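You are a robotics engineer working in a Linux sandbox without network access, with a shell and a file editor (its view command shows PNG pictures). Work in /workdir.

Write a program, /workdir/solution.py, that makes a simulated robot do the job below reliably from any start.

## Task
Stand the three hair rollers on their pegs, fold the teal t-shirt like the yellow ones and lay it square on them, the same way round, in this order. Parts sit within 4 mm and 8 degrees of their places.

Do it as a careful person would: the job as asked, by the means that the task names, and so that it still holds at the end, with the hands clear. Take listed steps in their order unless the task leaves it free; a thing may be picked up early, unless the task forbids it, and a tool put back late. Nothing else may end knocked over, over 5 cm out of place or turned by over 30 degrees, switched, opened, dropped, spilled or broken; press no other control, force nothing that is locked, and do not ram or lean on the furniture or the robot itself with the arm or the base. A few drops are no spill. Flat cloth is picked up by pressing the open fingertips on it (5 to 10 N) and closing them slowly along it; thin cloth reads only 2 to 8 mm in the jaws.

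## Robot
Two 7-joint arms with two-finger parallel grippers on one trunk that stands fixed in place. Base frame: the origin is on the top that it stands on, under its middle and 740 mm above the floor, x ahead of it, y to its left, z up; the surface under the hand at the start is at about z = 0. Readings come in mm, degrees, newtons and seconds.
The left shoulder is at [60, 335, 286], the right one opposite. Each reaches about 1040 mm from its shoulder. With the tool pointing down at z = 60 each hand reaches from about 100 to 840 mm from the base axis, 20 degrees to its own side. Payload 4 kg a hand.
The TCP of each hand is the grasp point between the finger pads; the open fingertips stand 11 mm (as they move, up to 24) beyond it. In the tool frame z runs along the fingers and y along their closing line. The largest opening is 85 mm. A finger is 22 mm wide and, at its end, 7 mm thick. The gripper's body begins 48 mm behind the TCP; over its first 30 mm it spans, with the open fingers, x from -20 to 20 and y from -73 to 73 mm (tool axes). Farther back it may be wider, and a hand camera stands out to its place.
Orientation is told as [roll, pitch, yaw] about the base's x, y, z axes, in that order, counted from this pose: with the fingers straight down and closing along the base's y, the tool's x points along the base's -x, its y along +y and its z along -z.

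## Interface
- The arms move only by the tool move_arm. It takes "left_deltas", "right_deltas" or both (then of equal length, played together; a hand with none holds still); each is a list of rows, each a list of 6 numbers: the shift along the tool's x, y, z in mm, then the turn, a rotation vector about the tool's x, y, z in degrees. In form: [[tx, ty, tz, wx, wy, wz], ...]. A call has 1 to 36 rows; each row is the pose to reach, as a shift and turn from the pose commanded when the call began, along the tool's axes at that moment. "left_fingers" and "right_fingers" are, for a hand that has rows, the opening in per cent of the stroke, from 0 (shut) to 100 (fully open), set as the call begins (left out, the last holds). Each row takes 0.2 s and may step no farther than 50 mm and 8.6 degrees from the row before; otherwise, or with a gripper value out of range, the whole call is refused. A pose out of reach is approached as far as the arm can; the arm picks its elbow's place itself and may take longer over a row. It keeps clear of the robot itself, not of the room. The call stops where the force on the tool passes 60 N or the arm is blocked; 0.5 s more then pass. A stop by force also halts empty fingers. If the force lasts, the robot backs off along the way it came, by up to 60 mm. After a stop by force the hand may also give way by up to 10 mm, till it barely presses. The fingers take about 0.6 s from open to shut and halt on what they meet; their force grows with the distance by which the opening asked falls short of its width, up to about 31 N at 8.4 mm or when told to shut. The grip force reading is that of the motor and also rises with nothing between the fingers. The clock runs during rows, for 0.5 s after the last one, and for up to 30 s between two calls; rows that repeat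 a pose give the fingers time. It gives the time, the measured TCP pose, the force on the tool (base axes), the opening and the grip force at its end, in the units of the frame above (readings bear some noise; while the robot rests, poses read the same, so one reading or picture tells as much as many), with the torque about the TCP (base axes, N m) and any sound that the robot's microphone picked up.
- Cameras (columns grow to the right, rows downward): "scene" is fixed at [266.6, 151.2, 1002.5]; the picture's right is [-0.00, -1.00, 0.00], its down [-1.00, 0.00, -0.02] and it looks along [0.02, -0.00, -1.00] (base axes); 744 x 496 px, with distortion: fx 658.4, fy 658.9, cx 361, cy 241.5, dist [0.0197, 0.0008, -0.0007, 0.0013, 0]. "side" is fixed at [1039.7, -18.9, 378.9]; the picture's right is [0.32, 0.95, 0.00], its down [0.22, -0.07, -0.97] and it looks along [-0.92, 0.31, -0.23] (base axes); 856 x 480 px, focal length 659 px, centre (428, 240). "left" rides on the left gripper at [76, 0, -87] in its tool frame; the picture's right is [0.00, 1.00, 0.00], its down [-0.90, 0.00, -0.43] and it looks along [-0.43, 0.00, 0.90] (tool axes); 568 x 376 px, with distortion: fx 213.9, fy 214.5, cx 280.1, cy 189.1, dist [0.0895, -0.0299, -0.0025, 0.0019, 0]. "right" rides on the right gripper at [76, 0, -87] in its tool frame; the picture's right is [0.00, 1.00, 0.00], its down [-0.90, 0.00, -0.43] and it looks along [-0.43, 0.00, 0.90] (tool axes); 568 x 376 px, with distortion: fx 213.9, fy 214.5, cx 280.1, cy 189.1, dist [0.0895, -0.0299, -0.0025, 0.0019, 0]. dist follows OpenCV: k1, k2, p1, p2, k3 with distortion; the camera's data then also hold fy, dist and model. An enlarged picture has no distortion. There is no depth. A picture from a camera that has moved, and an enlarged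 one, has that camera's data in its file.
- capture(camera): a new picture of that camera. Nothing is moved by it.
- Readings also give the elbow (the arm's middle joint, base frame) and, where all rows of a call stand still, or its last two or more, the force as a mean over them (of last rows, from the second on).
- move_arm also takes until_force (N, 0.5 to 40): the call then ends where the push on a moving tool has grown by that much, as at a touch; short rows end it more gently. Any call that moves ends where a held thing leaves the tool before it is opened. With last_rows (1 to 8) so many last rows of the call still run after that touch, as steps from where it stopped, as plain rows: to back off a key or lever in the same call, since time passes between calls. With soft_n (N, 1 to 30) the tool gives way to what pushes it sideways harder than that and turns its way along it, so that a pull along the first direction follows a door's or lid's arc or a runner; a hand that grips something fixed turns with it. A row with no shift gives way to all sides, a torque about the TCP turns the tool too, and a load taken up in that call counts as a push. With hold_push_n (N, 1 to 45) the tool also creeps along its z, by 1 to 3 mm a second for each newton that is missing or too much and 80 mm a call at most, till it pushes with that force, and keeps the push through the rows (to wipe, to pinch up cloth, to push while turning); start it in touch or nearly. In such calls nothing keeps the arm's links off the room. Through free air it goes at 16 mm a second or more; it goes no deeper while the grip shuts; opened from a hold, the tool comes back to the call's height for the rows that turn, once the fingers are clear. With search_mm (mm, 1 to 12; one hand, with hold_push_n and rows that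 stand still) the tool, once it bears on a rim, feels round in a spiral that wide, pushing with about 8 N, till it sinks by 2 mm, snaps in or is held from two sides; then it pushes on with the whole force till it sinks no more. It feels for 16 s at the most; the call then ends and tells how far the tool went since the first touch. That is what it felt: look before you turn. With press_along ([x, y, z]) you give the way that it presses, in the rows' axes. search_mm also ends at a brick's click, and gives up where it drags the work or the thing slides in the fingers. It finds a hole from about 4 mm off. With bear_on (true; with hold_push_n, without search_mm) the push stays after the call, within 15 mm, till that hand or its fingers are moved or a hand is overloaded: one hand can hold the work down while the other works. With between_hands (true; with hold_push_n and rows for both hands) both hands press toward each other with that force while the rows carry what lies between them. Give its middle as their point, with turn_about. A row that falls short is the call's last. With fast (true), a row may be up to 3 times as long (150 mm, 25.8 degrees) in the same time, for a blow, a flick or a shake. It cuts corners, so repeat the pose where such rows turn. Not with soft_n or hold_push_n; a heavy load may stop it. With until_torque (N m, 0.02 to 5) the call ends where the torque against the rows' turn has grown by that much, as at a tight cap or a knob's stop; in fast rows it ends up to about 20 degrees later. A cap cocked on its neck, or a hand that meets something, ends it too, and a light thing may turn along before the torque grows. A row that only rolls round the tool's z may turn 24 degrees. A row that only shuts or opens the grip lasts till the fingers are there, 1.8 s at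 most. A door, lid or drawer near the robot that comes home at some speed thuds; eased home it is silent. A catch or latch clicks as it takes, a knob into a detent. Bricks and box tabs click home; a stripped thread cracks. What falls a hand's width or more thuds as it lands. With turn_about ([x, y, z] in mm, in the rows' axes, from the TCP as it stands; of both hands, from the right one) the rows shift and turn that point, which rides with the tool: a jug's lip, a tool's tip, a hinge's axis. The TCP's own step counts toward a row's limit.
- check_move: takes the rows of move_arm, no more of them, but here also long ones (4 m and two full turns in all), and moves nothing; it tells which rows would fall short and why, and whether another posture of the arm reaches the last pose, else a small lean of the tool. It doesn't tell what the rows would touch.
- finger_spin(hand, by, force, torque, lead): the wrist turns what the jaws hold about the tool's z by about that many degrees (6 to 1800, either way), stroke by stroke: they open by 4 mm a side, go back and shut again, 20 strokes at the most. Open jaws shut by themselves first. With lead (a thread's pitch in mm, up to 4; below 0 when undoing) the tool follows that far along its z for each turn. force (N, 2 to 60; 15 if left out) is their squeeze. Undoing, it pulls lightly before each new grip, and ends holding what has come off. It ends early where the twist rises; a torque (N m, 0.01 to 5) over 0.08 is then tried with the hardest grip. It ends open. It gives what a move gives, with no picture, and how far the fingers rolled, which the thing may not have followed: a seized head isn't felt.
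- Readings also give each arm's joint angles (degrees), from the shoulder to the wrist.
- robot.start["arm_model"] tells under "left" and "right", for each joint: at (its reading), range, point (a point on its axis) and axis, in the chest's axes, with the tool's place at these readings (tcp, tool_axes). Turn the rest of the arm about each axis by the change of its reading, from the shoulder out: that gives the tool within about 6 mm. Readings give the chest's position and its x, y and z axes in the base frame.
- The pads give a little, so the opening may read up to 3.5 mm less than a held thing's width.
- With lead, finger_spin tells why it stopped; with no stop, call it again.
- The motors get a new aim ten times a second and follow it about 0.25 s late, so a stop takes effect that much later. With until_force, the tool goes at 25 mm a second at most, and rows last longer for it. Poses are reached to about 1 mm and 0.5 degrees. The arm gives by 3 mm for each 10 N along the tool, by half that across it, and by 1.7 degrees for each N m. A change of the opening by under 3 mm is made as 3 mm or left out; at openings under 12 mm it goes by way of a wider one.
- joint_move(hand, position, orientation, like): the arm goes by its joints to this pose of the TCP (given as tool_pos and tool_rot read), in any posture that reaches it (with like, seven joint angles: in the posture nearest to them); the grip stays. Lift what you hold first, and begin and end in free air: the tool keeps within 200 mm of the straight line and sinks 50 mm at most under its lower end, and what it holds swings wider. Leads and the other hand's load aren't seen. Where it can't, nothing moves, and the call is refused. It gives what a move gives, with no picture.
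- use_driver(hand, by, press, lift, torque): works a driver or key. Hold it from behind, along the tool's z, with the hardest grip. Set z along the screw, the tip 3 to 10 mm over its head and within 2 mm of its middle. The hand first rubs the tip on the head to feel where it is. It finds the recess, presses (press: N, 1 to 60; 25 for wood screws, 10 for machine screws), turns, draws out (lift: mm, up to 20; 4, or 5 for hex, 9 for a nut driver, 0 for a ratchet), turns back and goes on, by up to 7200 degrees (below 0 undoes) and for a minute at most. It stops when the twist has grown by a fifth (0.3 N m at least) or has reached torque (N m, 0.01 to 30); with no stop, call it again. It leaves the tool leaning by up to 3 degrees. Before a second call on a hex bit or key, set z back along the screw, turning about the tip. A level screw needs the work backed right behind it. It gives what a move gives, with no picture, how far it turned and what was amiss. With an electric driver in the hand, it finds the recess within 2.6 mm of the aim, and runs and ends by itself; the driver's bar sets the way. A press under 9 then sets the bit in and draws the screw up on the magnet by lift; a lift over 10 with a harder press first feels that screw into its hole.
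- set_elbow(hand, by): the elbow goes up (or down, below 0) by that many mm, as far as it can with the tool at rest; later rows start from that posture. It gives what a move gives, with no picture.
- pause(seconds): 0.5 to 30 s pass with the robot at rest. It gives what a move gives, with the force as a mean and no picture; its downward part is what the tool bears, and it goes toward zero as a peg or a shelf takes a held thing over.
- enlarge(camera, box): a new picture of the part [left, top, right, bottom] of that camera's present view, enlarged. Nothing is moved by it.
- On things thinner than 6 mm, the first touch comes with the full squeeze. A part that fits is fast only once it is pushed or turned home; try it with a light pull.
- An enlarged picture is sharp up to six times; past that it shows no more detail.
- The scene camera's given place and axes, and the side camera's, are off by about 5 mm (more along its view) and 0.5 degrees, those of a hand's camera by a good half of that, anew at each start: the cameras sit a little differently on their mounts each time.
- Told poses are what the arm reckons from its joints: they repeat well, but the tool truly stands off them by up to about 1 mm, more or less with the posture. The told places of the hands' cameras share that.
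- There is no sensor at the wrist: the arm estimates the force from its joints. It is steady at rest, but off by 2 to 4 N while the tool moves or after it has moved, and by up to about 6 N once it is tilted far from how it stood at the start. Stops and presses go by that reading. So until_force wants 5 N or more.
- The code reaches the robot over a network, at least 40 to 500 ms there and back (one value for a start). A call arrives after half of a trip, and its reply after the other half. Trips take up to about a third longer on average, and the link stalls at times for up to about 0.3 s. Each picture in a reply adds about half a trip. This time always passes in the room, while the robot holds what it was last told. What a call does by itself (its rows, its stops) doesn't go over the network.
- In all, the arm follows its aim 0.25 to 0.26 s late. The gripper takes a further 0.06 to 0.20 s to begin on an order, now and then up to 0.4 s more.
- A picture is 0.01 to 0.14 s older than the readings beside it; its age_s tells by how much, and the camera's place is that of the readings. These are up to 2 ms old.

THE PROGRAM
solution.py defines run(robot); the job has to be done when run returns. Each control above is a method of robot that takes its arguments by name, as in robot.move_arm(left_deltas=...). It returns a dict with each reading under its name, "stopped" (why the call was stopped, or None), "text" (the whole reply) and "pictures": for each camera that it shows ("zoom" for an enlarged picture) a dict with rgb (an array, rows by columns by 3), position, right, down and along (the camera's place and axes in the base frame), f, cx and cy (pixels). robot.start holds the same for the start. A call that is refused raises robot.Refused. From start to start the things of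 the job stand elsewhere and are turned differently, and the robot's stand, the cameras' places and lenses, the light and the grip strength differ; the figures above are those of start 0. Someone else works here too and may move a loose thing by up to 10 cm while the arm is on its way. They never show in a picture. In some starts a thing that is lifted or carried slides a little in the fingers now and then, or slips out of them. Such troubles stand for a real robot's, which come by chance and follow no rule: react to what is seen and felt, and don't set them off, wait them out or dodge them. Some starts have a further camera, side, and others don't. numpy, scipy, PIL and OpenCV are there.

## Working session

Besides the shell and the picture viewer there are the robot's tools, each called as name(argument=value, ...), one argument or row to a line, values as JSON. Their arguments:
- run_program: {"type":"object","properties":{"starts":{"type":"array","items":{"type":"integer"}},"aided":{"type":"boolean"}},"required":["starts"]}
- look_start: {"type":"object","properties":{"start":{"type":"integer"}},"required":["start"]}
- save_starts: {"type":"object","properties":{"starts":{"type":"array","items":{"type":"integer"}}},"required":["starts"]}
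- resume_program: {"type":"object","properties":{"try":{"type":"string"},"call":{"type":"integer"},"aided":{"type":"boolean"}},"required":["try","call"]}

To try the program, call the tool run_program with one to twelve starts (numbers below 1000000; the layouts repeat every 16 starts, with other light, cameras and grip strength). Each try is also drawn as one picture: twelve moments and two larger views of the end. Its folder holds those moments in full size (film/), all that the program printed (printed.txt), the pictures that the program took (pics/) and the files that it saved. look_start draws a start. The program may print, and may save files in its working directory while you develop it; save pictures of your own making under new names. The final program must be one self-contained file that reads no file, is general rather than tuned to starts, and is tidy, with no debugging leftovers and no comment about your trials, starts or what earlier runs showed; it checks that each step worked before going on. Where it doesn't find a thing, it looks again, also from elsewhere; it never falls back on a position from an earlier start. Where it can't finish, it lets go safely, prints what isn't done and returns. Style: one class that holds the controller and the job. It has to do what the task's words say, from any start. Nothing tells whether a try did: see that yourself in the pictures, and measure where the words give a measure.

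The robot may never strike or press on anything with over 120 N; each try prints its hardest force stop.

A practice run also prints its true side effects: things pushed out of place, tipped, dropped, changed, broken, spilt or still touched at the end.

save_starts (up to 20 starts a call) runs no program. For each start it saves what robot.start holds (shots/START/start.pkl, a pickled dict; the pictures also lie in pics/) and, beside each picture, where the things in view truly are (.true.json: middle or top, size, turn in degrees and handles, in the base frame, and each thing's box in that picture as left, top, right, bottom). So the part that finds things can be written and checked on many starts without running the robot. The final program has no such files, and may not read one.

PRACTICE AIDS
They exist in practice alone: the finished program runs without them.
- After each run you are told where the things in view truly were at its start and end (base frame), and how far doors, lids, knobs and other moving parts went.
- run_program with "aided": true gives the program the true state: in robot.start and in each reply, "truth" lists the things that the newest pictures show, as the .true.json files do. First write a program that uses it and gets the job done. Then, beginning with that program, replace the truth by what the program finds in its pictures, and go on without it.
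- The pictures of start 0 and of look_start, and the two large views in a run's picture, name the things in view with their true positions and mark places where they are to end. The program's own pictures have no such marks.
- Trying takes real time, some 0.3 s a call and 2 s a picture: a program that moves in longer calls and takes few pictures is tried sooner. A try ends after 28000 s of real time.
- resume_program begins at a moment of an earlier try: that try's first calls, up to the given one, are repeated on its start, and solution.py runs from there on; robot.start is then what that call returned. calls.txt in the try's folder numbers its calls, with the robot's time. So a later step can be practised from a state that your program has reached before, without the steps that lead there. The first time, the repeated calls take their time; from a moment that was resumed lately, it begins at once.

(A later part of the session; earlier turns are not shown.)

```bash
cd /workdir; for d in runs/019_*; do echo $d; grep -E "^(span|HELD|LOST|fit)|blocked|reach|limit|left the" $d/log.txt | cut -c1-250; tail -1 $d/log.txt | cut -c1-60; done; python3 dev/sheet.py 019 -4,-3,-2,-1 - 0.8 4
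```

```text
runs/019_start0
span 563.1
HELD l=slv?1(30) r=hem1(48)
span 356.2
HELD l=slv?2(42) r=hem1(48)
#38 move n=12 t=79.8 dt=5.0 real=25 L 352,-118,542 F9,1,-3 w3.5 E219,257 J28,25,-63,46,33,95,-45 R 640,-145,463 F-9,-0,2 w3.2 E283,-306 J8,33,-28,39,19,92,-15  left hand out of reach, approached as far as the arm can: row 9 (row 9: the arm would meet
fit [154.8, -439.2, 57.9] 0.94 0.54
#46 enlarge left
runs/019_start1
span 581.4
HELD l=slv?1(15) r=hem1(32)
span 381.7
HELD l=slv?2(29) r=hem1(32)
#38 move n=12 t=83.6 dt=5.1 real=23 L 328,-121,542 F5,4,-0 w3.6 E218,255 J28,25,-66,47,34,97,-47 R 642,-146,462 F-2,0,-1 w3.6 E276,-301 J9,32,-22,40,15,91,-14  left hand out of reach, approached as far as the arm can: row 9 (row 9: the arm would meet
fit [503.1, 264.6, 204.5] 0.86 0.74
#46 enlarge left
runs/019_start2
span 558.9
HELD l=slv?1(12) r=hem1(31)
span 385.2
HELD l=slv?2(27) r=hem1(31)
#38 move n=12 t=78.4 dt=2.7 real=17 L 325,-110,544 F4,4,-1 w3.3 E216,265 J26,24,-68,48,33,97,-47 R 642,-145,462 F-4,0,0 w4.0 E255,-221 J31,32,34,41,-21,92,2  left hand out of reach, approached as far as the arm can: row 9 (row 9: the arm would meet t
#40 move n=25 t=81.1 dt=2.7 real=17 L 323,-117,540 F6,2,0 w3.3 E220,253 J29,26,-67,46,34,98,-48 R 653,-130,443 F-6,-1,3 w4.0 E280,-279 J14,33,-11,40,8,88,-12  left hand out of reach, approached as far as the arm can: row 1 (row 1: the arm would meet 
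fit [1082.4, -821.9, 453.9] 0.97 0.0
view 6 
runs/019_start3
span 560.6
HELD l=slv?1(18) r=hem1(38)
span 386.0
HELD l=slv?2(28) r=hem1(38)
#38 move n=12 t=82.1 dt=5.2 real=30 L 322,-114,542 F2,2,-0 w3.0 E193,263 J30,21,-56,49,25,95,-43 R 642,-146,463 F-4,-2,1 w3.0 E275,-297 J10,31,-19,40,13,91,-13  left hand out of reach, approached as far as the arm can: row 9 (row 9: the arm would mee
fit [544.7, 235.7, 194.0] 0.85 0.67
#46 enlarge left
runs/019_start4
LOST the shirt slipped out
LOST the shirt slipped out
runs/019_start5
span 566.0
HELD l=slv?1(28) r=hem1(22)
span 388.4
HELD l=slv?2(24) r=hem1(24)
#38 move n=12 t=81.7 dt=5.0 real=24 L 321,-119,545 F1,2,-3 w4.1 E197,261 J30,22,-58,48,27,95,-44 R 643,-145,463 F-2,-1,-1 w2.9 E279,-302 J9,32,-24,39,16,91,-14  left hand out of reach, approached as far as the arm can: row 9 (row 9: the arm would mee
fit [519.8, 213.5, 195.8] 0.82 0.68
#46 enlarge left
```

View /tmp/a.png

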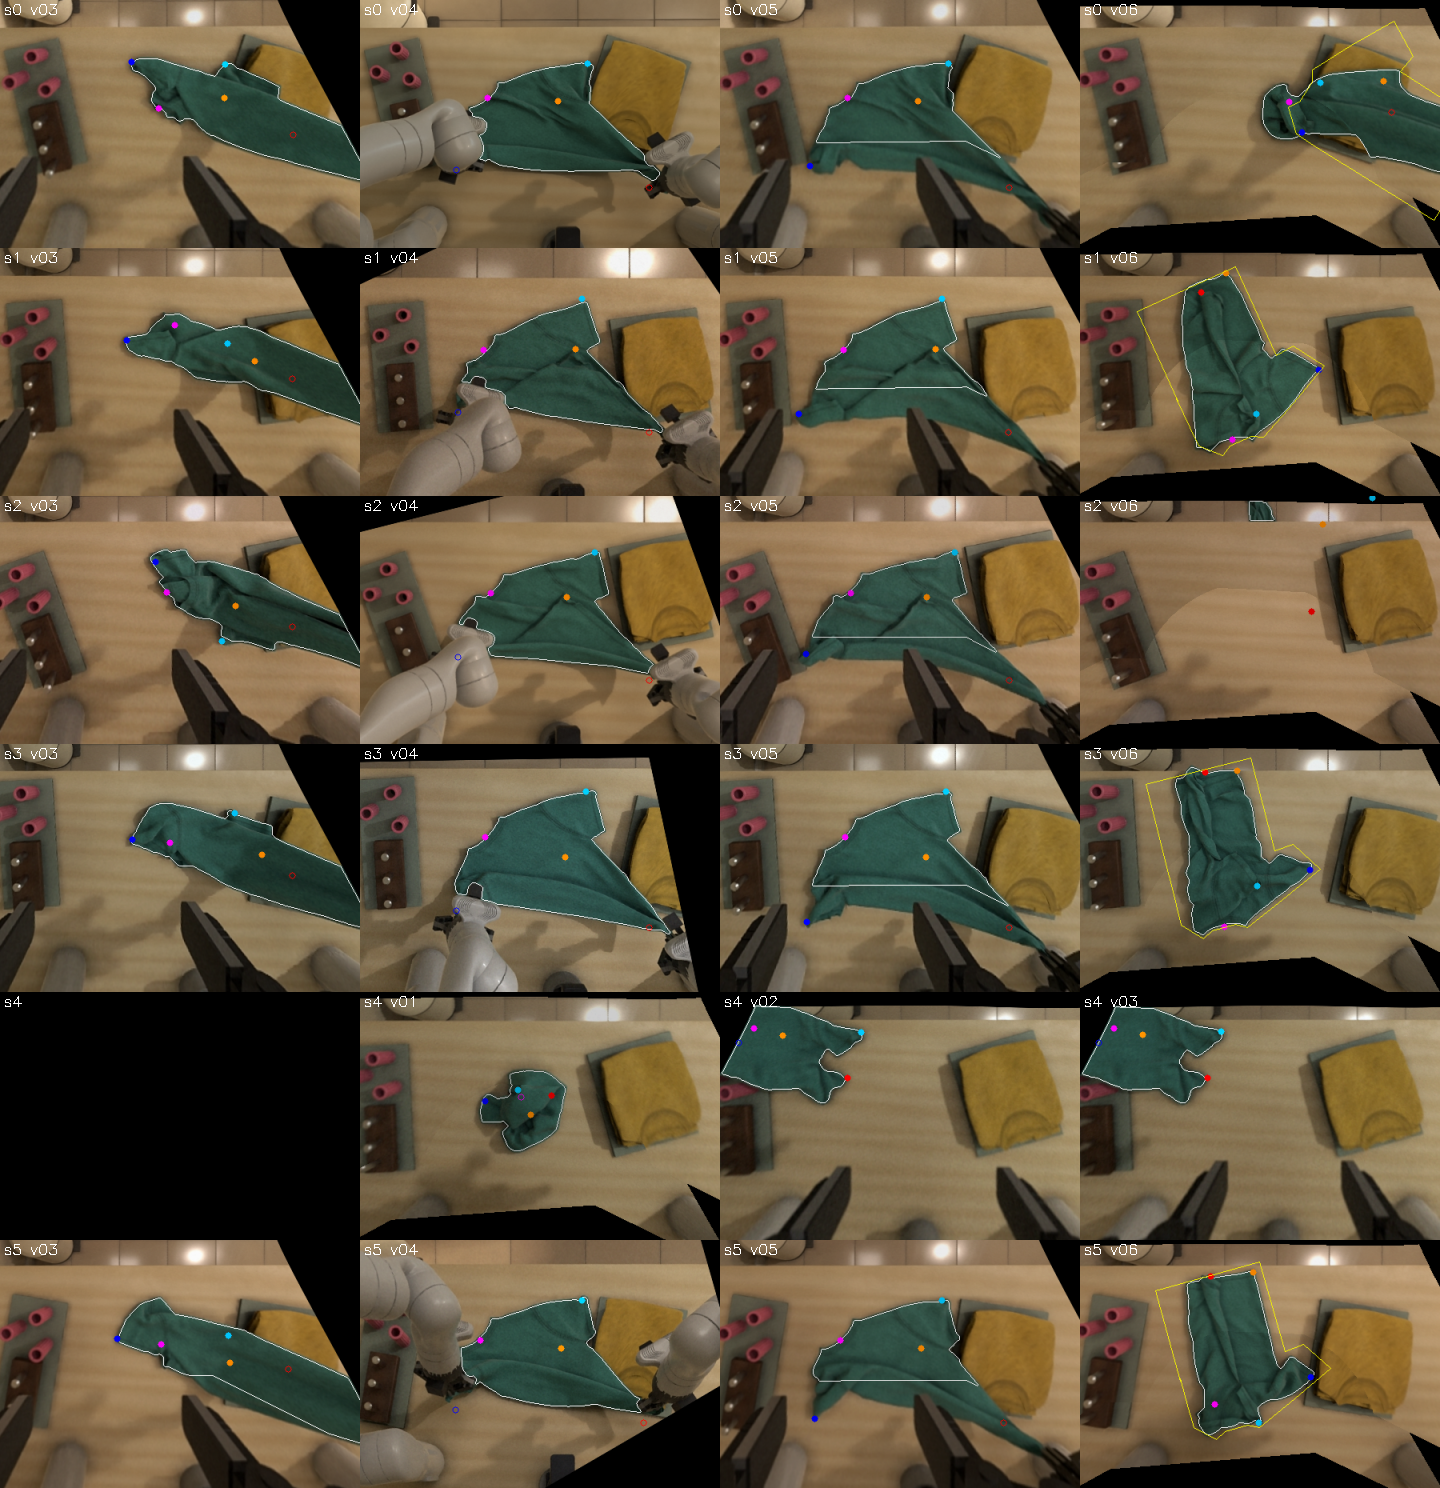

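```bash
cd /workdir; tail -14 runs/019_start0/log.txt | cut -c1-330; echo; cat runs/019_start4/log.txt | cut -c1-260; echo; grep "^#" runs/019_start1/log.txt | cut -c1-150 | head -44
```

```text
span 356.2
#37 capture scene [[375, -38, 431], [357, -27, 161], [363, 228, 4], [423, 313, 438]] [346, 322, 226] 0.12
HELD l=slv?2(42) r=hem1(48)
#38 move n=12 t=79.8 dt=5.0 real=25 L 352,-118,542 F9,1,-3 w3.5 E219,257 J28,25,-63,46,33,95,-45 R 640,-145,463 F-9,-0,2 w3.2 E283,-306 J8,33,-28,39,19,92,-15  left hand out of reach, approached as far as the arm can: row 9 (row 9: the arm would meet the other arm; short by 24.0 mm and 2.0 degrees)
#39 capture side [[622, -147, 420], [656, -163, 165], [379, -205, 57], [383, -138, 522]] [325, -80, 292] 0.11
#40 move n=24 t=85.7 dt=5.9 real=40 L 209,66,44 F12,7,0 w3.5 E245,192 J38,34,-31,132,46,25,-112 R 528,193,37 F-11,-4,6 w2.4 E357,-68 J42,70,-21,38,21,73,-50 
#41 move n=4 t=88.1 dt=2.4 real=14 L 206,64,136 F4,2,-0 w39.7 E208,279 J22,22,-50,126,27,42,-94 R 531,188,125 F-4,-2,0 w40.5 E344,-76 J43,65,-21,33,20,82,-50 
#42 move n=9 t=90.9 dt=2.8 real=14 L 409,128,400 F1,-1,-0 w85.3 E195,359 J-8,20,-57,74,16,94,-45 R 331,-298,376 F-0,-1,-0 w85.3 E93,-342 J-10,5,-18,90,1,98,-8 
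#43 capture left [[338, -280, 332], [416, -259, 52], [288, -56, 11], [412, -102, 59]] [366, -23, 56] 0.23
#44 move n=3 t=92.7 dt=1.8 real=5 L 248,110,302 F1,0,0 w85.3 E141,344 J-3,12,-62,102,9,81,-61 
#45 capture left [[339, -280, 332], [416, -259, 52], [288, -56, 11], [412, -102, 59]] [365, -23, 57] 0.23
fit [154.8, -439.2, 57.9] 0.94 0.54
view 6 
#46 enlarge left

#1 move n=13 t=3.8 dt=3.8 real=2 L 409,130,400 F1,-1,-1 w85.2 E155,314 J13,14,-22,75,5,92,-35 R 330,-300,380 F1,1,0 w85.2 E91,-303 J52,5,51,91,-2,100,-1 
#2 capture left [[360, 21, 1], [313, 72, 1], [347, 187, 2], [375, 105, 1]] [356, 96, 78] 0.17
#3 move n=3 t=5.8 dt=2.0 real=1 L 249,110,300 F1,-0,-0 w85.2 E106,317 J23,7,-29,102,3,80,-53 
#4 capture left [[360, 21, 1], [313, 72, 1], [347, 187, 2], [375, 105, 1]] [356, 96, 78] 0.17
view 1 
#5 move n=5 t=8.6 dt=2.8 real=2 L 321,178,49 F1,-1,-1 w35.6 E295,326 J2,34,-37,132,47,28,-11 
#6 move n=2 t=9.8 dt=1.2 real=3 L 321,178,27 F1,1,10 w36.0 E309,304 J7,37,-31,133,53,22,-16 
#7 move n=3 t=11.6 dt=1.8 real=13 L 321,177,28 F2,-1,6 w5.6 E307,305 J7,37,-31,133,52,22,-16 
#8 move n=11 t=15.6 dt=4.0 real=32 L 340,10,679 F3,-1,-3 w5.3 E-76,298 J-16,-19,-31,73,-36,72,26 R 360,-300,381 F0,1,1 w85.2 E100,-289 J54,7,56,89,-4,97,2 
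#9 move n=7 t=19.0 dt=3.4 real=24 L 340,10,680 F3,-0,-3 w5.3 E-76,299 J-15,-19,-30,73,-36,72,25 
#10 move n=18 t=23.6 dt=4.6 real=35 L 509,440,310 F1,-1,0 w4.7 E198,470 J-43,28,-48,78,21,82,-18 R 400,-10,340 F1,1,0 w85.2 E128,-166 J70,24,43,75,-16,87,-29 
#11 capture right [[405, 180, 8], [511, 343, 2], [492, 452, 267], [518, 146, 1]] [528, 414, 52] 0.26
view 2 
#12 move n=5 t=25.7 dt=2.1 real=15 R 459,182,52 F2,2,1 w36.9 E237,-5 J62,61,26,56,-25,67,3 
#13 move n=2 t=26.8 dt=1.1 real=10 R 458,180,25 F0,1,3 w36.9 E240,1 J62,63,26,58,-25,64,3 
#14 move n=3 t=28.1 dt=1.3 real=9 R 458,179,26 F2,1,1 w0.0 E242,-1 J62,63,25,58,-25,64,4 
#15 move n=4 t=30.2 dt=2.1 real=14 R 458,179,88 F2,0,-0 w69.8 E235,-15 J62,58,26,55,-23,71,2 
#16 move n=7 t=32.5 dt=2.3 real=23 R 400,-10,340 F2,-0,-0 w70.1 E130,-169 J69,24,42,75,-16,87,-29 
#17 capture right [[405, 180, 8], [512, 343, 2], [492, 452, 267], [520, 146, 1]] [528, 414, 52] 0.26
view 3 
#18 move n=5 t=34.7 dt=2.2 real=22 R 457,193,54 F2,1,2 w36.0 E244,-7 J61,62,22,54,-21,68,16 
#19 move n=2 t=35.8 dt=1.1 real=11 R 455,191,25 F1,-1,5 w36.0 E246,-1 J61,64,22,55,-21,64,16 
#20 move n=3 t=37.1 dt=1.3 real=21 R 455,191,27 F3,0,2 w1.2 E248,-3 J61,63,22,55,-22,65,16 
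#21 move n=6 t=39.9 dt=2.8 real=33 L 450,300,400 F1,-0,-1 w4.7 E152,403 J-34,17,-54,77,14,93,-32 R 420,40,400 F1,2,1 w1.2 E175,-158 J58,29,26,52,-13,100,20 
#22 move n=4 t=42.0 dt=2.1 real=20 L 450,300,401 F1,0,-0 w70.1 E152,403 J-34,17,-54,76,14,93,-32 
#23 move n=8 t=45.0 dt=3.0 real=22 L 450,489,401 F2,-0,0 w85.2 E139,460 J-56,22,-53,71,17,96,7 R 410,250,680 F1,-1,-2 w0.9 E112,-196 J71,20,24,41,-15,62,6 
#24 move n=7 t=48.1 dt=3.1 real=21 R 410,250,679 F2,0,-3 w0.9 E113,-196 J71,20,24,41,-15,62,6 
#25 move n=16 t=52.8 dt=4.7 real=31 L 441,231,340 F1,0,2 w85.2 E176,398 J-27,19,-57,86,16,83,-31 R 320,-220,310 F0,1,0 w0.0 E90,-295 J58,6,39,102,-3,84,5 
LOST the shirt slipped out

#1 move n=13 t=4.3 dt=4.3 real=2 L 410,131,400 F-1,3,-1 w85.3 E175,339 J-1,16,-43,74,11,93,-40 R 330,-300,380 F-0,-0,-1 w85.3 E93,-309 J43,5,41,91,-2,
#2 capture left [[391, 89, 3], [306, 72, 20], [303, 194, 1], [372, 16, 1]] [225, 141, 3] 0.16
#3 move n=3 t=7.0 dt=2.7 real=1 L 249,109,300 F1,3,2 w85.3 E123,329 J8,9,-47,102,6,81,-57 
#4 capture left [[391, 89, 3], [306, 72, 20], [303, 194, 1], [372, 16, 1]] [225, 141, 3] 0.16
#5 move n=5 t=9.8 dt=2.8 real=3 L 290,183,49 F0,0,0 w36.4 E343,387 J-10,44,-61,136,68,41,-20 
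#6 move n=2 t=10.9 dt=1.1 real=5 L 291,184,25 F-1,1,7 w36.8 E360,370 J-6,47,-55,137,76,38,-27 
#7 move n=3 t=12.2 dt=1.3 real=9 L 291,184,27 F1,2,1 w6.9 E358,370 J-6,46,-55,138,75,38,-27 
#8 move n=11 t=16.3 dt=4.1 real=31 L 341,10,680 F2,3,1 w6.9 E130,463 J-56,21,-142,73,41,73,-26 R 360,-300,380 F-0,-1,-1 w85.3 E100,-298 J47,6,47,89,-3
#9 move n=7 t=19.0 dt=2.7 real=20 L 340,10,679 F1,1,-2 w6.9 E133,463 J-55,22,-142,73,42,73,-27 
#10 move n=18 t=24.1 dt=5.1 real=39 L 510,439,310 F1,2,0 w6.4 E206,517 J-50,35,-66,78,32,87,-27 R 399,-10,340 F0,-1,0 w85.3 E136,-181 J65,23,35,75,-13
#11 capture right [[381, 143, 2], [452, 336, 17], [501, 431, 277], [425, 192, 1]] [540, 401, 50] 0.21
#12 move n=5 t=27.1 dt=3.0 real=23 R 389,169,49 F0,0,0 w36.4 E219,-29 J63,54,13,71,-13,57,14 
#13 move n=2 t=28.2 dt=1.1 real=9 R 390,170,26 F0,-1,3 w36.4 E224,-22 J63,56,13,72,-13,54,14 
#14 move n=3 t=30.3 dt=2.1 real=19 R 389,168,27 F-0,0,1 w3.6 E219,-21 J64,56,14,72,-14,54,15 
#15 move n=6 t=32.9 dt=2.6 real=37 L 450,301,400 F1,2,0 w6.4 E170,440 J-42,22,-70,76,21,96,-39 R 420,41,400 F0,1,-2 w3.6 E186,-166 J54,29,18,51,-9,100
#16 move n=4 t=35.8 dt=2.9 real=36 L 450,300,402 F0,3,1 w70.8 E170,440 J-41,22,-70,76,21,96,-39 
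#17 move n=8 t=38.9 dt=3.1 real=35 L 450,490,400 F1,2,-0 w85.3 E143,519 J-64,30,-76,70,30,100,-4 R 411,251,679 F-1,2,-5 w3.6 E122,-201 J67,20,16,41,-1
#18 move n=7 t=42.0 dt=3.1 real=24 R 410,251,680 F1,1,-4 w3.6 E121,-200 J67,20,17,40,-11,62,4 
#19 move n=16 t=46.7 dt=4.7 real=39 L 440,230,341 F-1,2,0 w85.3 E200,433 J-33,25,-72,86,24,86,-39 R 320,-220,310 F-1,1,-1 w3.6 E93,-301 J50,5,30,102,-
#20 capture left [[292, -232, 298], [336, -137, 35], [388, 182, 12], [380, -69, 1]] [426, 63, 2] 0.25
#21 move n=7 t=49.4 dt=2.7 real=16 L 381,168,49 F1,2,2 w36.4 E402,448 J-18,60,-73,121,70,62,14 
#22 move n=2 t=50.5 dt=1.1 real=8 L 382,168,25 F1,4,4 w36.4 E413,441 J-16,62,-70,122,74,60,12 
#23 move n=3 t=51.8 dt=1.3 real=11 L 382,167,27 F-0,2,1 w4.8 E412,441 J-16,62,-70,122,74,60,12 
#24 move n=10 t=54.6 dt=2.8 real=35 L 480,371,471 F1,2,-1 w4.3 E184,483 J-48,29,-83,61,33,107,-6 R 480,-69,469 F-0,1,-3 w3.6 E167,-218 J48,21,30,53,-1
#25 move n=4 t=58.6 dt=4.0 real=39 L 480,441,470 F1,-2,-0 w4.1 E171,509 J-55,31,-85,59,36,108,3 R 480,-140,469 F-0,3,-0 w3.6 E157,-247 J43,17,31,58,-1
#26 capture scene [[459, -153, 449], [515, 89, 295], [470, 444, 460], [512, 46, 152]] [505, 302, 263] 0.13
#27 move n=14 t=62.4 dt=3.8 real=28 L 220,250,110 F0,0,-1 w3.6 E253,421 J-23,31,-67,137,34,49,-56 R 184,-207,132 F0,-1,1 w3.6 E95,-278 J62,8,19,140,-3
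#28 capture scene [[159, -223, 119], [367, -40, 19], [208, 254, 103], [492, -56, 6]] [364, 191, 2] 0.48
#29 move n=4 t=64.9 dt=2.5 real=13 L 221,251,112 F-1,2,-0 w70.8 E254,426 J-24,32,-68,137,34,50,-56 
#30 move n=7 t=67.3 dt=2.4 real=12 L 452,172,379 F-1,1,1 w70.8 E226,387 J-16,25,-62,74,22,94,-43 
#31 capture left [[159, -222, 119], [367, -39, 18], [204, 302, 16], [492, -56, 6]] [364, 191, 2] 0.52
#32 move n=5 t=69.5 dt=2.2 real=11 L 474,-44,48 F0,1,1 w36.4 E405,225 J18,60,-48,80,47,62,-54 
#33 move n=2 t=71.4 dt=1.9 real=12 L 474,-46,25 F-1,1,10 w35.1 E410,220 J19,61,-47,81,48,59,-55 
#34 move n=3 t=72.7 dt=1.3 real=8 L 474,-45,26 F0,2,4 w4.3 E410,219 J19,61,-47,80,48,60,-55 
#35 move n=10 t=75.8 dt=3.1 real=21 L 401,300,470 F1,0,-1 w4.3 E92,404 J-59,12,-80,73,13,100,-4 R 401,-1,470 F0,-1,-1 w3.6 E136,-217 J59,18,25,56,-9,1
#36 move n=6 t=78.5 dt=2.7 real=19 L 401,341,470 F1,0,-2 w4.8 E83,409 J-66,12,-81,73,13,101,3 R 400,-40,470 F-1,3,-3 w3.6 E128,-238 J56,15,25,60,-8,10
#37 capture scene [[379, -52, 450], [426, 14, 229], [353, 167, 1], [425, 335, 455]] [381, 328, 206] 0.12
#38 move n=12 t=83.6 dt=5.1 real=23 L 328,-121,542 F5,4,-0 w3.6 E218,255 J28,25,-66,47,34,97,-47 R 642,-146,462 F-2,0,-1 w3.6 E276,-301 J9,32,-22,40,1
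#39 capture side [[622, -149, 438], [657, -131, 215], [390, -134, 25], [351, -137, 535]] [299, -83, 273] 0.12
#40 move n=25 t=89.6 dt=6.0 real=44 L 181,64,42 F6,7,0 w3.2 E232,180 J43,33,-30,134,46,23,-117 R 524,191,39 F-6,-1,2 w3.6 E351,-67 J43,69,-18,40,17,71
#41 move n=4 t=92.8 dt=3.2 real=14 L 180,64,135 F2,1,0 w40.0 E197,273 J26,21,-50,128,25,41,-97 R 524,188,128 F-1,-0,-1 w39.6 E336,-75 J44,64,-18,35,16
#42 move n=9 t=96.4 dt=3.6 real=2 L 408,131,400 F-1,1,1 w85.3 E176,343 J-3,17,-46,75,12,93,-41 R 332,-300,379 F0,-0,-0 w84.8 E96,-339 J-6,5,-14,90,1,9
#43 capture left [[508, 196, 7], [557, 134, 2], [314, -98, 7], [205, 58, 34]] [141, 119, 2] 0.49
#44 move n=3 t=98.4 dt=2.0 real=1 L 248,111,300 F-0,1,1 w85.3 E124,331 J6,9,-49,102,6,81,-57 
```

```bash
cd /workdir; ls; ls dev runs; cat dev/core.py
```

```text
__pycache__
dev
pics
runs
shots
solution.py
start0
dev:
base.py
cam.py
cloth.py
core.py
devtools.py
fold.py
look.py
mk.sh
rollers.py
sheet.py
x2.py
x3.py
x4.py
x_unfold.py

runs:
002_start0
003_start0
003_start1
003_start3
004_start0
004_start1
004_start2
004_start3
004_start7
005_start0
005_start1
005_start2
005_start3
005_start4
005_start5
005_start7
005_start9
006_start0
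006_start1
006_start13
006_start3
006_start5
006_start7
007_start1
008_start0
008_start1
008_start13
008_start3
008_start5
008_start7
009_start0
009_start5
010_start0
010_start12
010_start2
010_start5
011_start2
011_start5
012_start100
012_start101
012_start104
012_start105
012_start107
012_start108
012_start110
012_start98
013_start107
014_start101
015_start107
016_start107
017_start107
018_start107
019_start0
019_start1
019_start2
019_start3
019_start4
019_start5
import itertools

import cv2
import numpy as np
from scipy import ndimage, optimize
from scipy.spatial.transform import Rotation

HANDS = ("left", "right")
OTHER = {"left": "right", "right": "left"}
DOWN = np.diag([-1.0, 1.0, -1.0])
UP = np.array([0, 0, 1.0, 0, 0, 0])
CELL = 2.0
MAP_X, MAP_Y = np.arange(-100, 820, CELL), np.arange(-520, 800, CELL)
CAMERA_OUT = 76.0
BOARD, SEAT, PEG_TOP, PEG_PITCH = 8.0, 28.0, 67.5, 54.0
ROLLER_LENGTH, GRIP_HEIGHT = 62.0, 44.0
FOLD = 102.0
HALF_OUTLINE = [(168, 0), (170, 285), (218, 278), (268, 370), (160, 430), (56, 485), (30, 468)]
OUTLINE = np.array(HALF_OUTLINE + [(-u, v) for u, v in HALF_OUTLINE[::-1]], float)
GRID = np.stack(np.meshgrid(MAP_X, MAP_Y, indexing="ij"), -1)


def unit(v):
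    return np.asarray(v, float) / max(np.linalg.norm(v), 1e-9)


def heading(v):
    return float(np.degrees(np.arctan2(v[1], v[0])))


def along(degrees):
    return np.array([np.cos(np.radians(degrees)), np.sin(np.radians(degrees))])


def dist(a, b):
    return float(np.linalg.norm(np.subtract(a, b)))


def tool_axes(pose):
    """A pose is [x, y, z, lean towards x, lean towards y, yaw], in mm and degrees."""
    lean = Rotation.from_rotvec([pose[4], -pose[3], 0], degrees=True)
    return (lean * Rotation.from_euler("z", pose[5], degrees=True)).as_matrix() @ DOWN


def project(picture, points):
    """Pixels of points of the base frame; far outside the picture where they are out of view."""
    rel = np.asarray(points, float) - picture["position"]
    depth = rel @ picture["along"]
    x, y = (rel @ picture[k] / np.maximum(depth, 1.0) for k in ("right", "down"))
    r2 = x * x + y * y
    if "dist" in picture:
        k1, k2, p1, p2, k3 = picture["dist"]
        gain = 1 + r2 * (k1 + r2 * (k2 + r2 * k3))
        x, y = (x * gain + 2 * p1 * x * y + p2 * (r2 + 2 * x * x),
                y * gain + 2 * p2 * x * y + p1 * (r2 + 2 * y * y))
    pixels = np.stack([picture["f"] * x + picture["cx"], picture.get("fy", picture["f"]) * y + picture["cy"]], -1)
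    pixels[(depth < 1) | (r2 > 2.3)] = -1e4
    return pixels


def top_view(picture, z=0.0, grid=GRID, hand=True):
    """The picture as seen from straight above on the level z, and where it shows that level."""
    points = np.dstack([grid, np.broadcast_to(z, grid.shape[:2])])
    pixels = project(picture, points).astype(np.float32)
    rows, columns = picture["rgb"].shape[:2]
    seen = (pixels.min(-1) > 1) & (pixels[..., 0] < columns - 2) & (pixels[..., 1] < rows - 2)
    if hand:
        rel = points - picture["position"]
        depth = np.maximum(rel @ picture["along"], 1.0)
        seen &= rel @ picture["down"] / depth < 0.07 + 0.5 * np.clip(np.abs(rel @ picture["right"] / depth) - 0.55, 0, 1)
    return cv2.remap(picture["rgb"], pixels[..., 0], pixels[..., 1], cv2.INTER_LINEAR), seen


def chroma(rgb, blur=1.0):
    """log(red / green) and log(blue / green)."""
    logs = np.log(cv2.GaussianBlur(rgb.astype(np.float32), (0, 0), blur) + 2)
    return logs[..., [0, 2]] - logs[..., [1]]


def largest(mask):
    labels, count = ndimage.label(mask)
    return labels == 1 + np.bincount(labels.ravel())[1:].argmax() if count else mask


def place(frame, u, v):
    """A frame is [x, y, heading]; v runs along its heading, u to the left of that."""
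    return frame[:2] + np.multiply.outer(u, along(frame[2] + 90)) + np.multiply.outer(v, along(frame[2]))


def local(frame, points):
    rel = np.asarray(points)[..., :2] - frame[:2]
    return rel @ along(frame[2] + 90), rel @ along(frame[2])


def polygon(points):
    image = np.zeros(GRID.shape[:2], np.uint8)
    corners = (np.asarray(points) - GRID[0, 0])[:, ::-1] / CELL
    return cv2.fillPoly(image, [np.rint(corners * 16).astype(np.int32)], 1, shift=4) > 0


def sample(image, points):
    return ndimage.map_coordinates(image, np.moveaxis((points - GRID[0, 0]) / CELL, -1, 0), order=1)


def cell(point):
    i = np.rint((np.asarray(point)[..., 0] - MAP_X[0]) / CELL).astype(int)
    j = np.rint((np.asarray(point)[..., 1] - MAP_Y[0]) / CELL).astype(int)
    return np.clip(i, 0, len(MAP_X) - 1), np.clip(j, 0, len(MAP_Y) - 1)


class Lost(Exception):
    """A step went wrong; the shirt has to be looked at anew."""


class Job:
    def __init__(self, robot):
        self.robot = robot
        self.reply = robot.start
        chest = np.array(robot.start["chest position"])
        self.shoulder, self.pose, self.wood, self.camera_shift = {}, {}, {}, {}
        self.stand, self.holding = [], set()
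        self.bench = np.array([75.0, 75.0, 7.0])
        for hand in HANDS:
            points = np.array(robot.start["arm_model"][hand]["point"])
            self.shoulder[hand] = chest + [points[0][0], points[0][1], points[1][2]]
            self.pose[hand] = np.zeros(6)
            self.adopt_measured(hand)

    def adopt_measured(self, hand):
        turn = Rotation.from_euler("xyz", self.reply[hand + "_tool_rot"], degrees=True).as_matrix()
        lean = -unit(turn[:2, 2]) * np.degrees(np.arccos(np.clip(turn[2, 2], -1, 1)))
        upright = Rotation.from_rotvec([lean[1], -lean[0], 0], degrees=True).as_matrix().T @ turn
        yaw = heading(upright[:, 0])
        yaw += 360 * round((self.pose[hand][5] - yaw) / 360)
        self.pose[hand] = np.r_[self.reply[hand + "_tool_pos"], lean, yaw]

    def easy_lean(self, hand, point):
        """The least lean along the arm that keeps the elbow bent, and in front of the shoulder."""
        rel = np.asarray(point, float) - self.shoulder[hand]
        leans = np.arange(-60, 71, 1.0)
        out = np.hypot(*rel[:2]) - 310 * np.sin(np.radians(leans))
        up = rel[2] + 310 * np.cos(np.radians(leans))
        span = np.clip(np.hypot(out, up), 110, 733)
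        upper = 90 - np.degrees(np.arctan2(up, out) + np.arccos((421 ** 2 + span ** 2 - 314 ** 2) / (2 * 421 * span)))
        cost = np.abs(leans) + 3 * (np.maximum(np.hypot(out, up) - 695, 0) + np.maximum(275 - span, 0) + np.maximum(up - 570, 0))
        fore = np.degrees(np.arctan2(out - 421 * np.sin(np.radians(upper)), up - 421 * np.cos(np.radians(upper))))
        cost += 2 * np.maximum(6 - upper, 0) + 6 * np.maximum(180 - leans - fore - 100, 0)
        other = self.shoulder[OTHER[hand]][:2] - point[:2]
        return leans[cost.argmin()] * unit(rel[:2]) + np.interp(np.linalg.norm(other), [120, 220], [22, 0]) * unit(other)

    def at(self, hand, point, yaw=None, tilt=(0.0, 0.0)):
        lean = tilt + self.easy_lean(hand, point - 5.2 * np.r_[tilt, 0])
        return np.r_[point, lean, self.pose[hand][5] if yaw is None else yaw]

    def level(self, hand, point, yaw):
        """The pose at the point with both fingertips equally high, leaning as little as the arm's reach allows."""
        leans = np.arange(-40.0, 41.0)
        wrists = point + 310 * np.c_[np.outer(np.sin(np.radians(leans)), -along(yaw)), np.cos(np.radians(leans))]
        span = np.linalg.norm(wrists - self.shoulder[hand], axis=1)
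        return np.r_[point, leans[np.argmin(np.abs(leans) + np.abs(span - np.clip(span, 262, 700)))] * along(yaw), yaw]

    def near_yaw(self, hand, point, yaw, want=None):
        """Of the two yaws that are the same to the jaws, one that the wrist reaches at this point."""
        want = self.pose[hand][5] if want is None else want
        middle = heading(np.subtract(point[:2], self.shoulder[hand][:2])) - 170
        options = yaw + 180 * np.arange(-4, 5)
        return float(min(options, key=lambda y: abs(y - want) + 8 * max(abs(y - middle) - 115, 0)))

    def move(self, ways, step=48.0, turn=8.0, rest=0, jaws=None, **options):
        """Lead the hands through their lists of poses, in step with each other."""
        ways = {hand: np.atleast_2d(way) for hand, way in ways.items()}
        paths = {hand: [self.pose[hand]] for hand in ways}
        for k in range(max(map(len, ways.values()))):
            legs = {hand: way[min(k, len(way) - 1)] - paths[hand][-1] for hand, way in ways.items()}
            count = int(np.ceil(max(max(np.linalg.norm(d[:3]) / step, np.linalg.norm(d[3:]) / turn, 0.1)
                                    for d in legs.values())))
            for hand, leg in legs.items():
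                paths[hand] += [paths[hand][-1] + leg * i / count for i in range(1, count + 1)]
        paths = {hand: path[1:] + path[-1:] * rest for hand, path in paths.items()}
        if step > 49 or turn > 8.5:
            options["fast"] = True
        for hand, opening in (jaws or {}).items():
            options[hand + "_fingers"] = float(np.clip(opening / 0.85, 0, 100))
        for first in range(0, len(paths[hand]), 36):
            for hand, path in paths.items():
                now, axes = self.pose[hand], tool_axes(self.pose[hand])
                options[hand + "_deltas"] = [
                    [*map(float, axes.T @ (pose - now)[:3]),
                     *map(float, Rotation.from_matrix(axes.T @ tool_axes(pose)).as_rotvec(degrees=True))]
                    for pose in path[first:first + 36]]
                self.pose[hand] = path[first:first + 36][-1]
            self.reply = self.robot.move_arm(**options)
            if self.reply["stopped"] or "out of reach" in self.reply["text"]:
                for hand in paths:
                    self.adopt_measured(hand)
                return False
        return True

    def line(self, hand, points, yaw=None, start=None):
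        """Poses along straight legs through the points, each with its easy lean."""
        now = self.pose[hand] if start is None else start
        yaw = now[5] if yaw is None else yaw
        way = np.vstack([now[:3], points])
        way = np.vstack([np.linspace(a, b, 3)[1:] for a, b in zip(way, way[1:])])
        return [self.at(hand, p, y) for p, y in zip(way, np.linspace(now[5], yaw, len(way) + 1)[1:])]

    def capture(self, camera):
        picture = dict(self.robot.capture(camera=camera)["pictures"][camera], camera=camera)
        if camera in self.camera_shift:
            picture["position"] = picture["position"] + tool_axes(self.pose[camera]) @ self.camera_shift[camera]
        if camera not in self.wood:
            rgb, seen = top_view(picture, hand=camera in HANDS)
            tint = chroma(rgb)[seen & (np.abs(GRID[..., 0] - 300) < 220) & (np.abs(GRID[..., 1] - 100) < 550)]
            counts, red, blue = np.histogram2d(*tint.T, bins=60, range=[[-0.2, 0.8], [-1.0, 0.0]])
            i, j = np.unravel_index(ndimage.gaussian_filter(counts, 1.5).argmax(), counts.shape)
            self.wood[camera] = np.array([red[i:i + 2].mean(), blue[j:j + 2].mean()])
        return picture

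    def mask(self, picture, colour, z=0.0):
        """Where the picture shows this colour, on the map of the level z. Colours count from that of the table."""
        rgb, seen = top_view(picture, z, hand=picture["camera"] in HANDS)
        red, blue = np.moveaxis(chroma(rgb) - self.wood[picture["camera"]], -1, 0)
        light = rgb[..., 1] / np.median(rgb[..., 1][seen & (np.hypot(red, blue) < 0.08)])
        mask = {"teal": red < -0.42,
                "pink": (red > 0.35) & (blue > 0.35),
                "yellow": (blue < -0.3) & (red > -0.1),
                "brown": (red > 0.12) & (blue > -0.15) & (blue < 0.4) & (light < 0.5),
                "table": (np.abs(red) < 0.15) & (np.abs(blue) < 0.13)}[colour]
        return ndimage.binary_closing(ndimage.binary_opening(mask & seen), iterations=2)

    def blobs(self, mask, least, most):
        """The middles of the blobs with an area between these bounds, the largest first."""
        labels, count = ndimage.label(mask)
        areas = np.bincount(labels.ravel(), minlength=count + 1)[1:] * CELL ** 2
        return [GRID[labels == k + 1].mean(0) for k in np.argsort(-areas) if least < areas[k] < most]

    def views(self):
        """Pictures of the table from one place after another."""
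        yield self.capture("scene")
        for x, y, yaw in ((430, 300, -180), (430, -200, -180), (400, 120, -120), (280, -200, -180), (280, 220, -180)):
            hand = self.nearer_hand([x, y])
            self.travel(hand, [x, y, 420], yaw)
            yield self.capture(hand)

    def nearer_hand(self, point):
        return min(HANDS, key=lambda hand: dist(point, self.shoulder[hand][:2]))

    def travel(self, hand, point, yaw=None):
        """Go through free air: up first, down last."""
        now = self.pose[hand]
        way = [[*now[:2], min(point[2], now[2] + 120)]] if point[2] > now[2] + 60 else []
        done = self.move({hand: self.line(hand, way + [point], yaw)}, step=100, turn=20, rest=1)
        self.raise_elbow(hand)
        return done

    def raise_elbow(self, hand):
        out = unit(self.pose[hand][:2] - self.shoulder[hand][:2])
        elbow = self.reply[hand + "_elbow"][:2] - self.shoulder[hand][:2]
        if abs(out[0] * elbow[1] - out[1] * elbow[0]) > 80:
            self.reply = self.robot.set_elbow(hand=hand, by=150)

    def let_go(self, hands, opening, rise):
        self.move({h: self.pose[h] for h in hands}, rest=2, jaws={h: opening for h in hands})
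        self.move({h: self.pose[h] + [0, 0, rise, 0, 0, 0] for h in hands}, step=40)

    def note(self, *a):
        pass

    def see_shirt(self, camera):
        picture = self.capture(camera)
        mask = ndimage.binary_fill_holes(largest(self.mask(picture, "teal", 4.0)))
        self.show(top_view(picture, 4.0)[0], mask)
        return mask

    def show(self, *a, **k):
        pass
```

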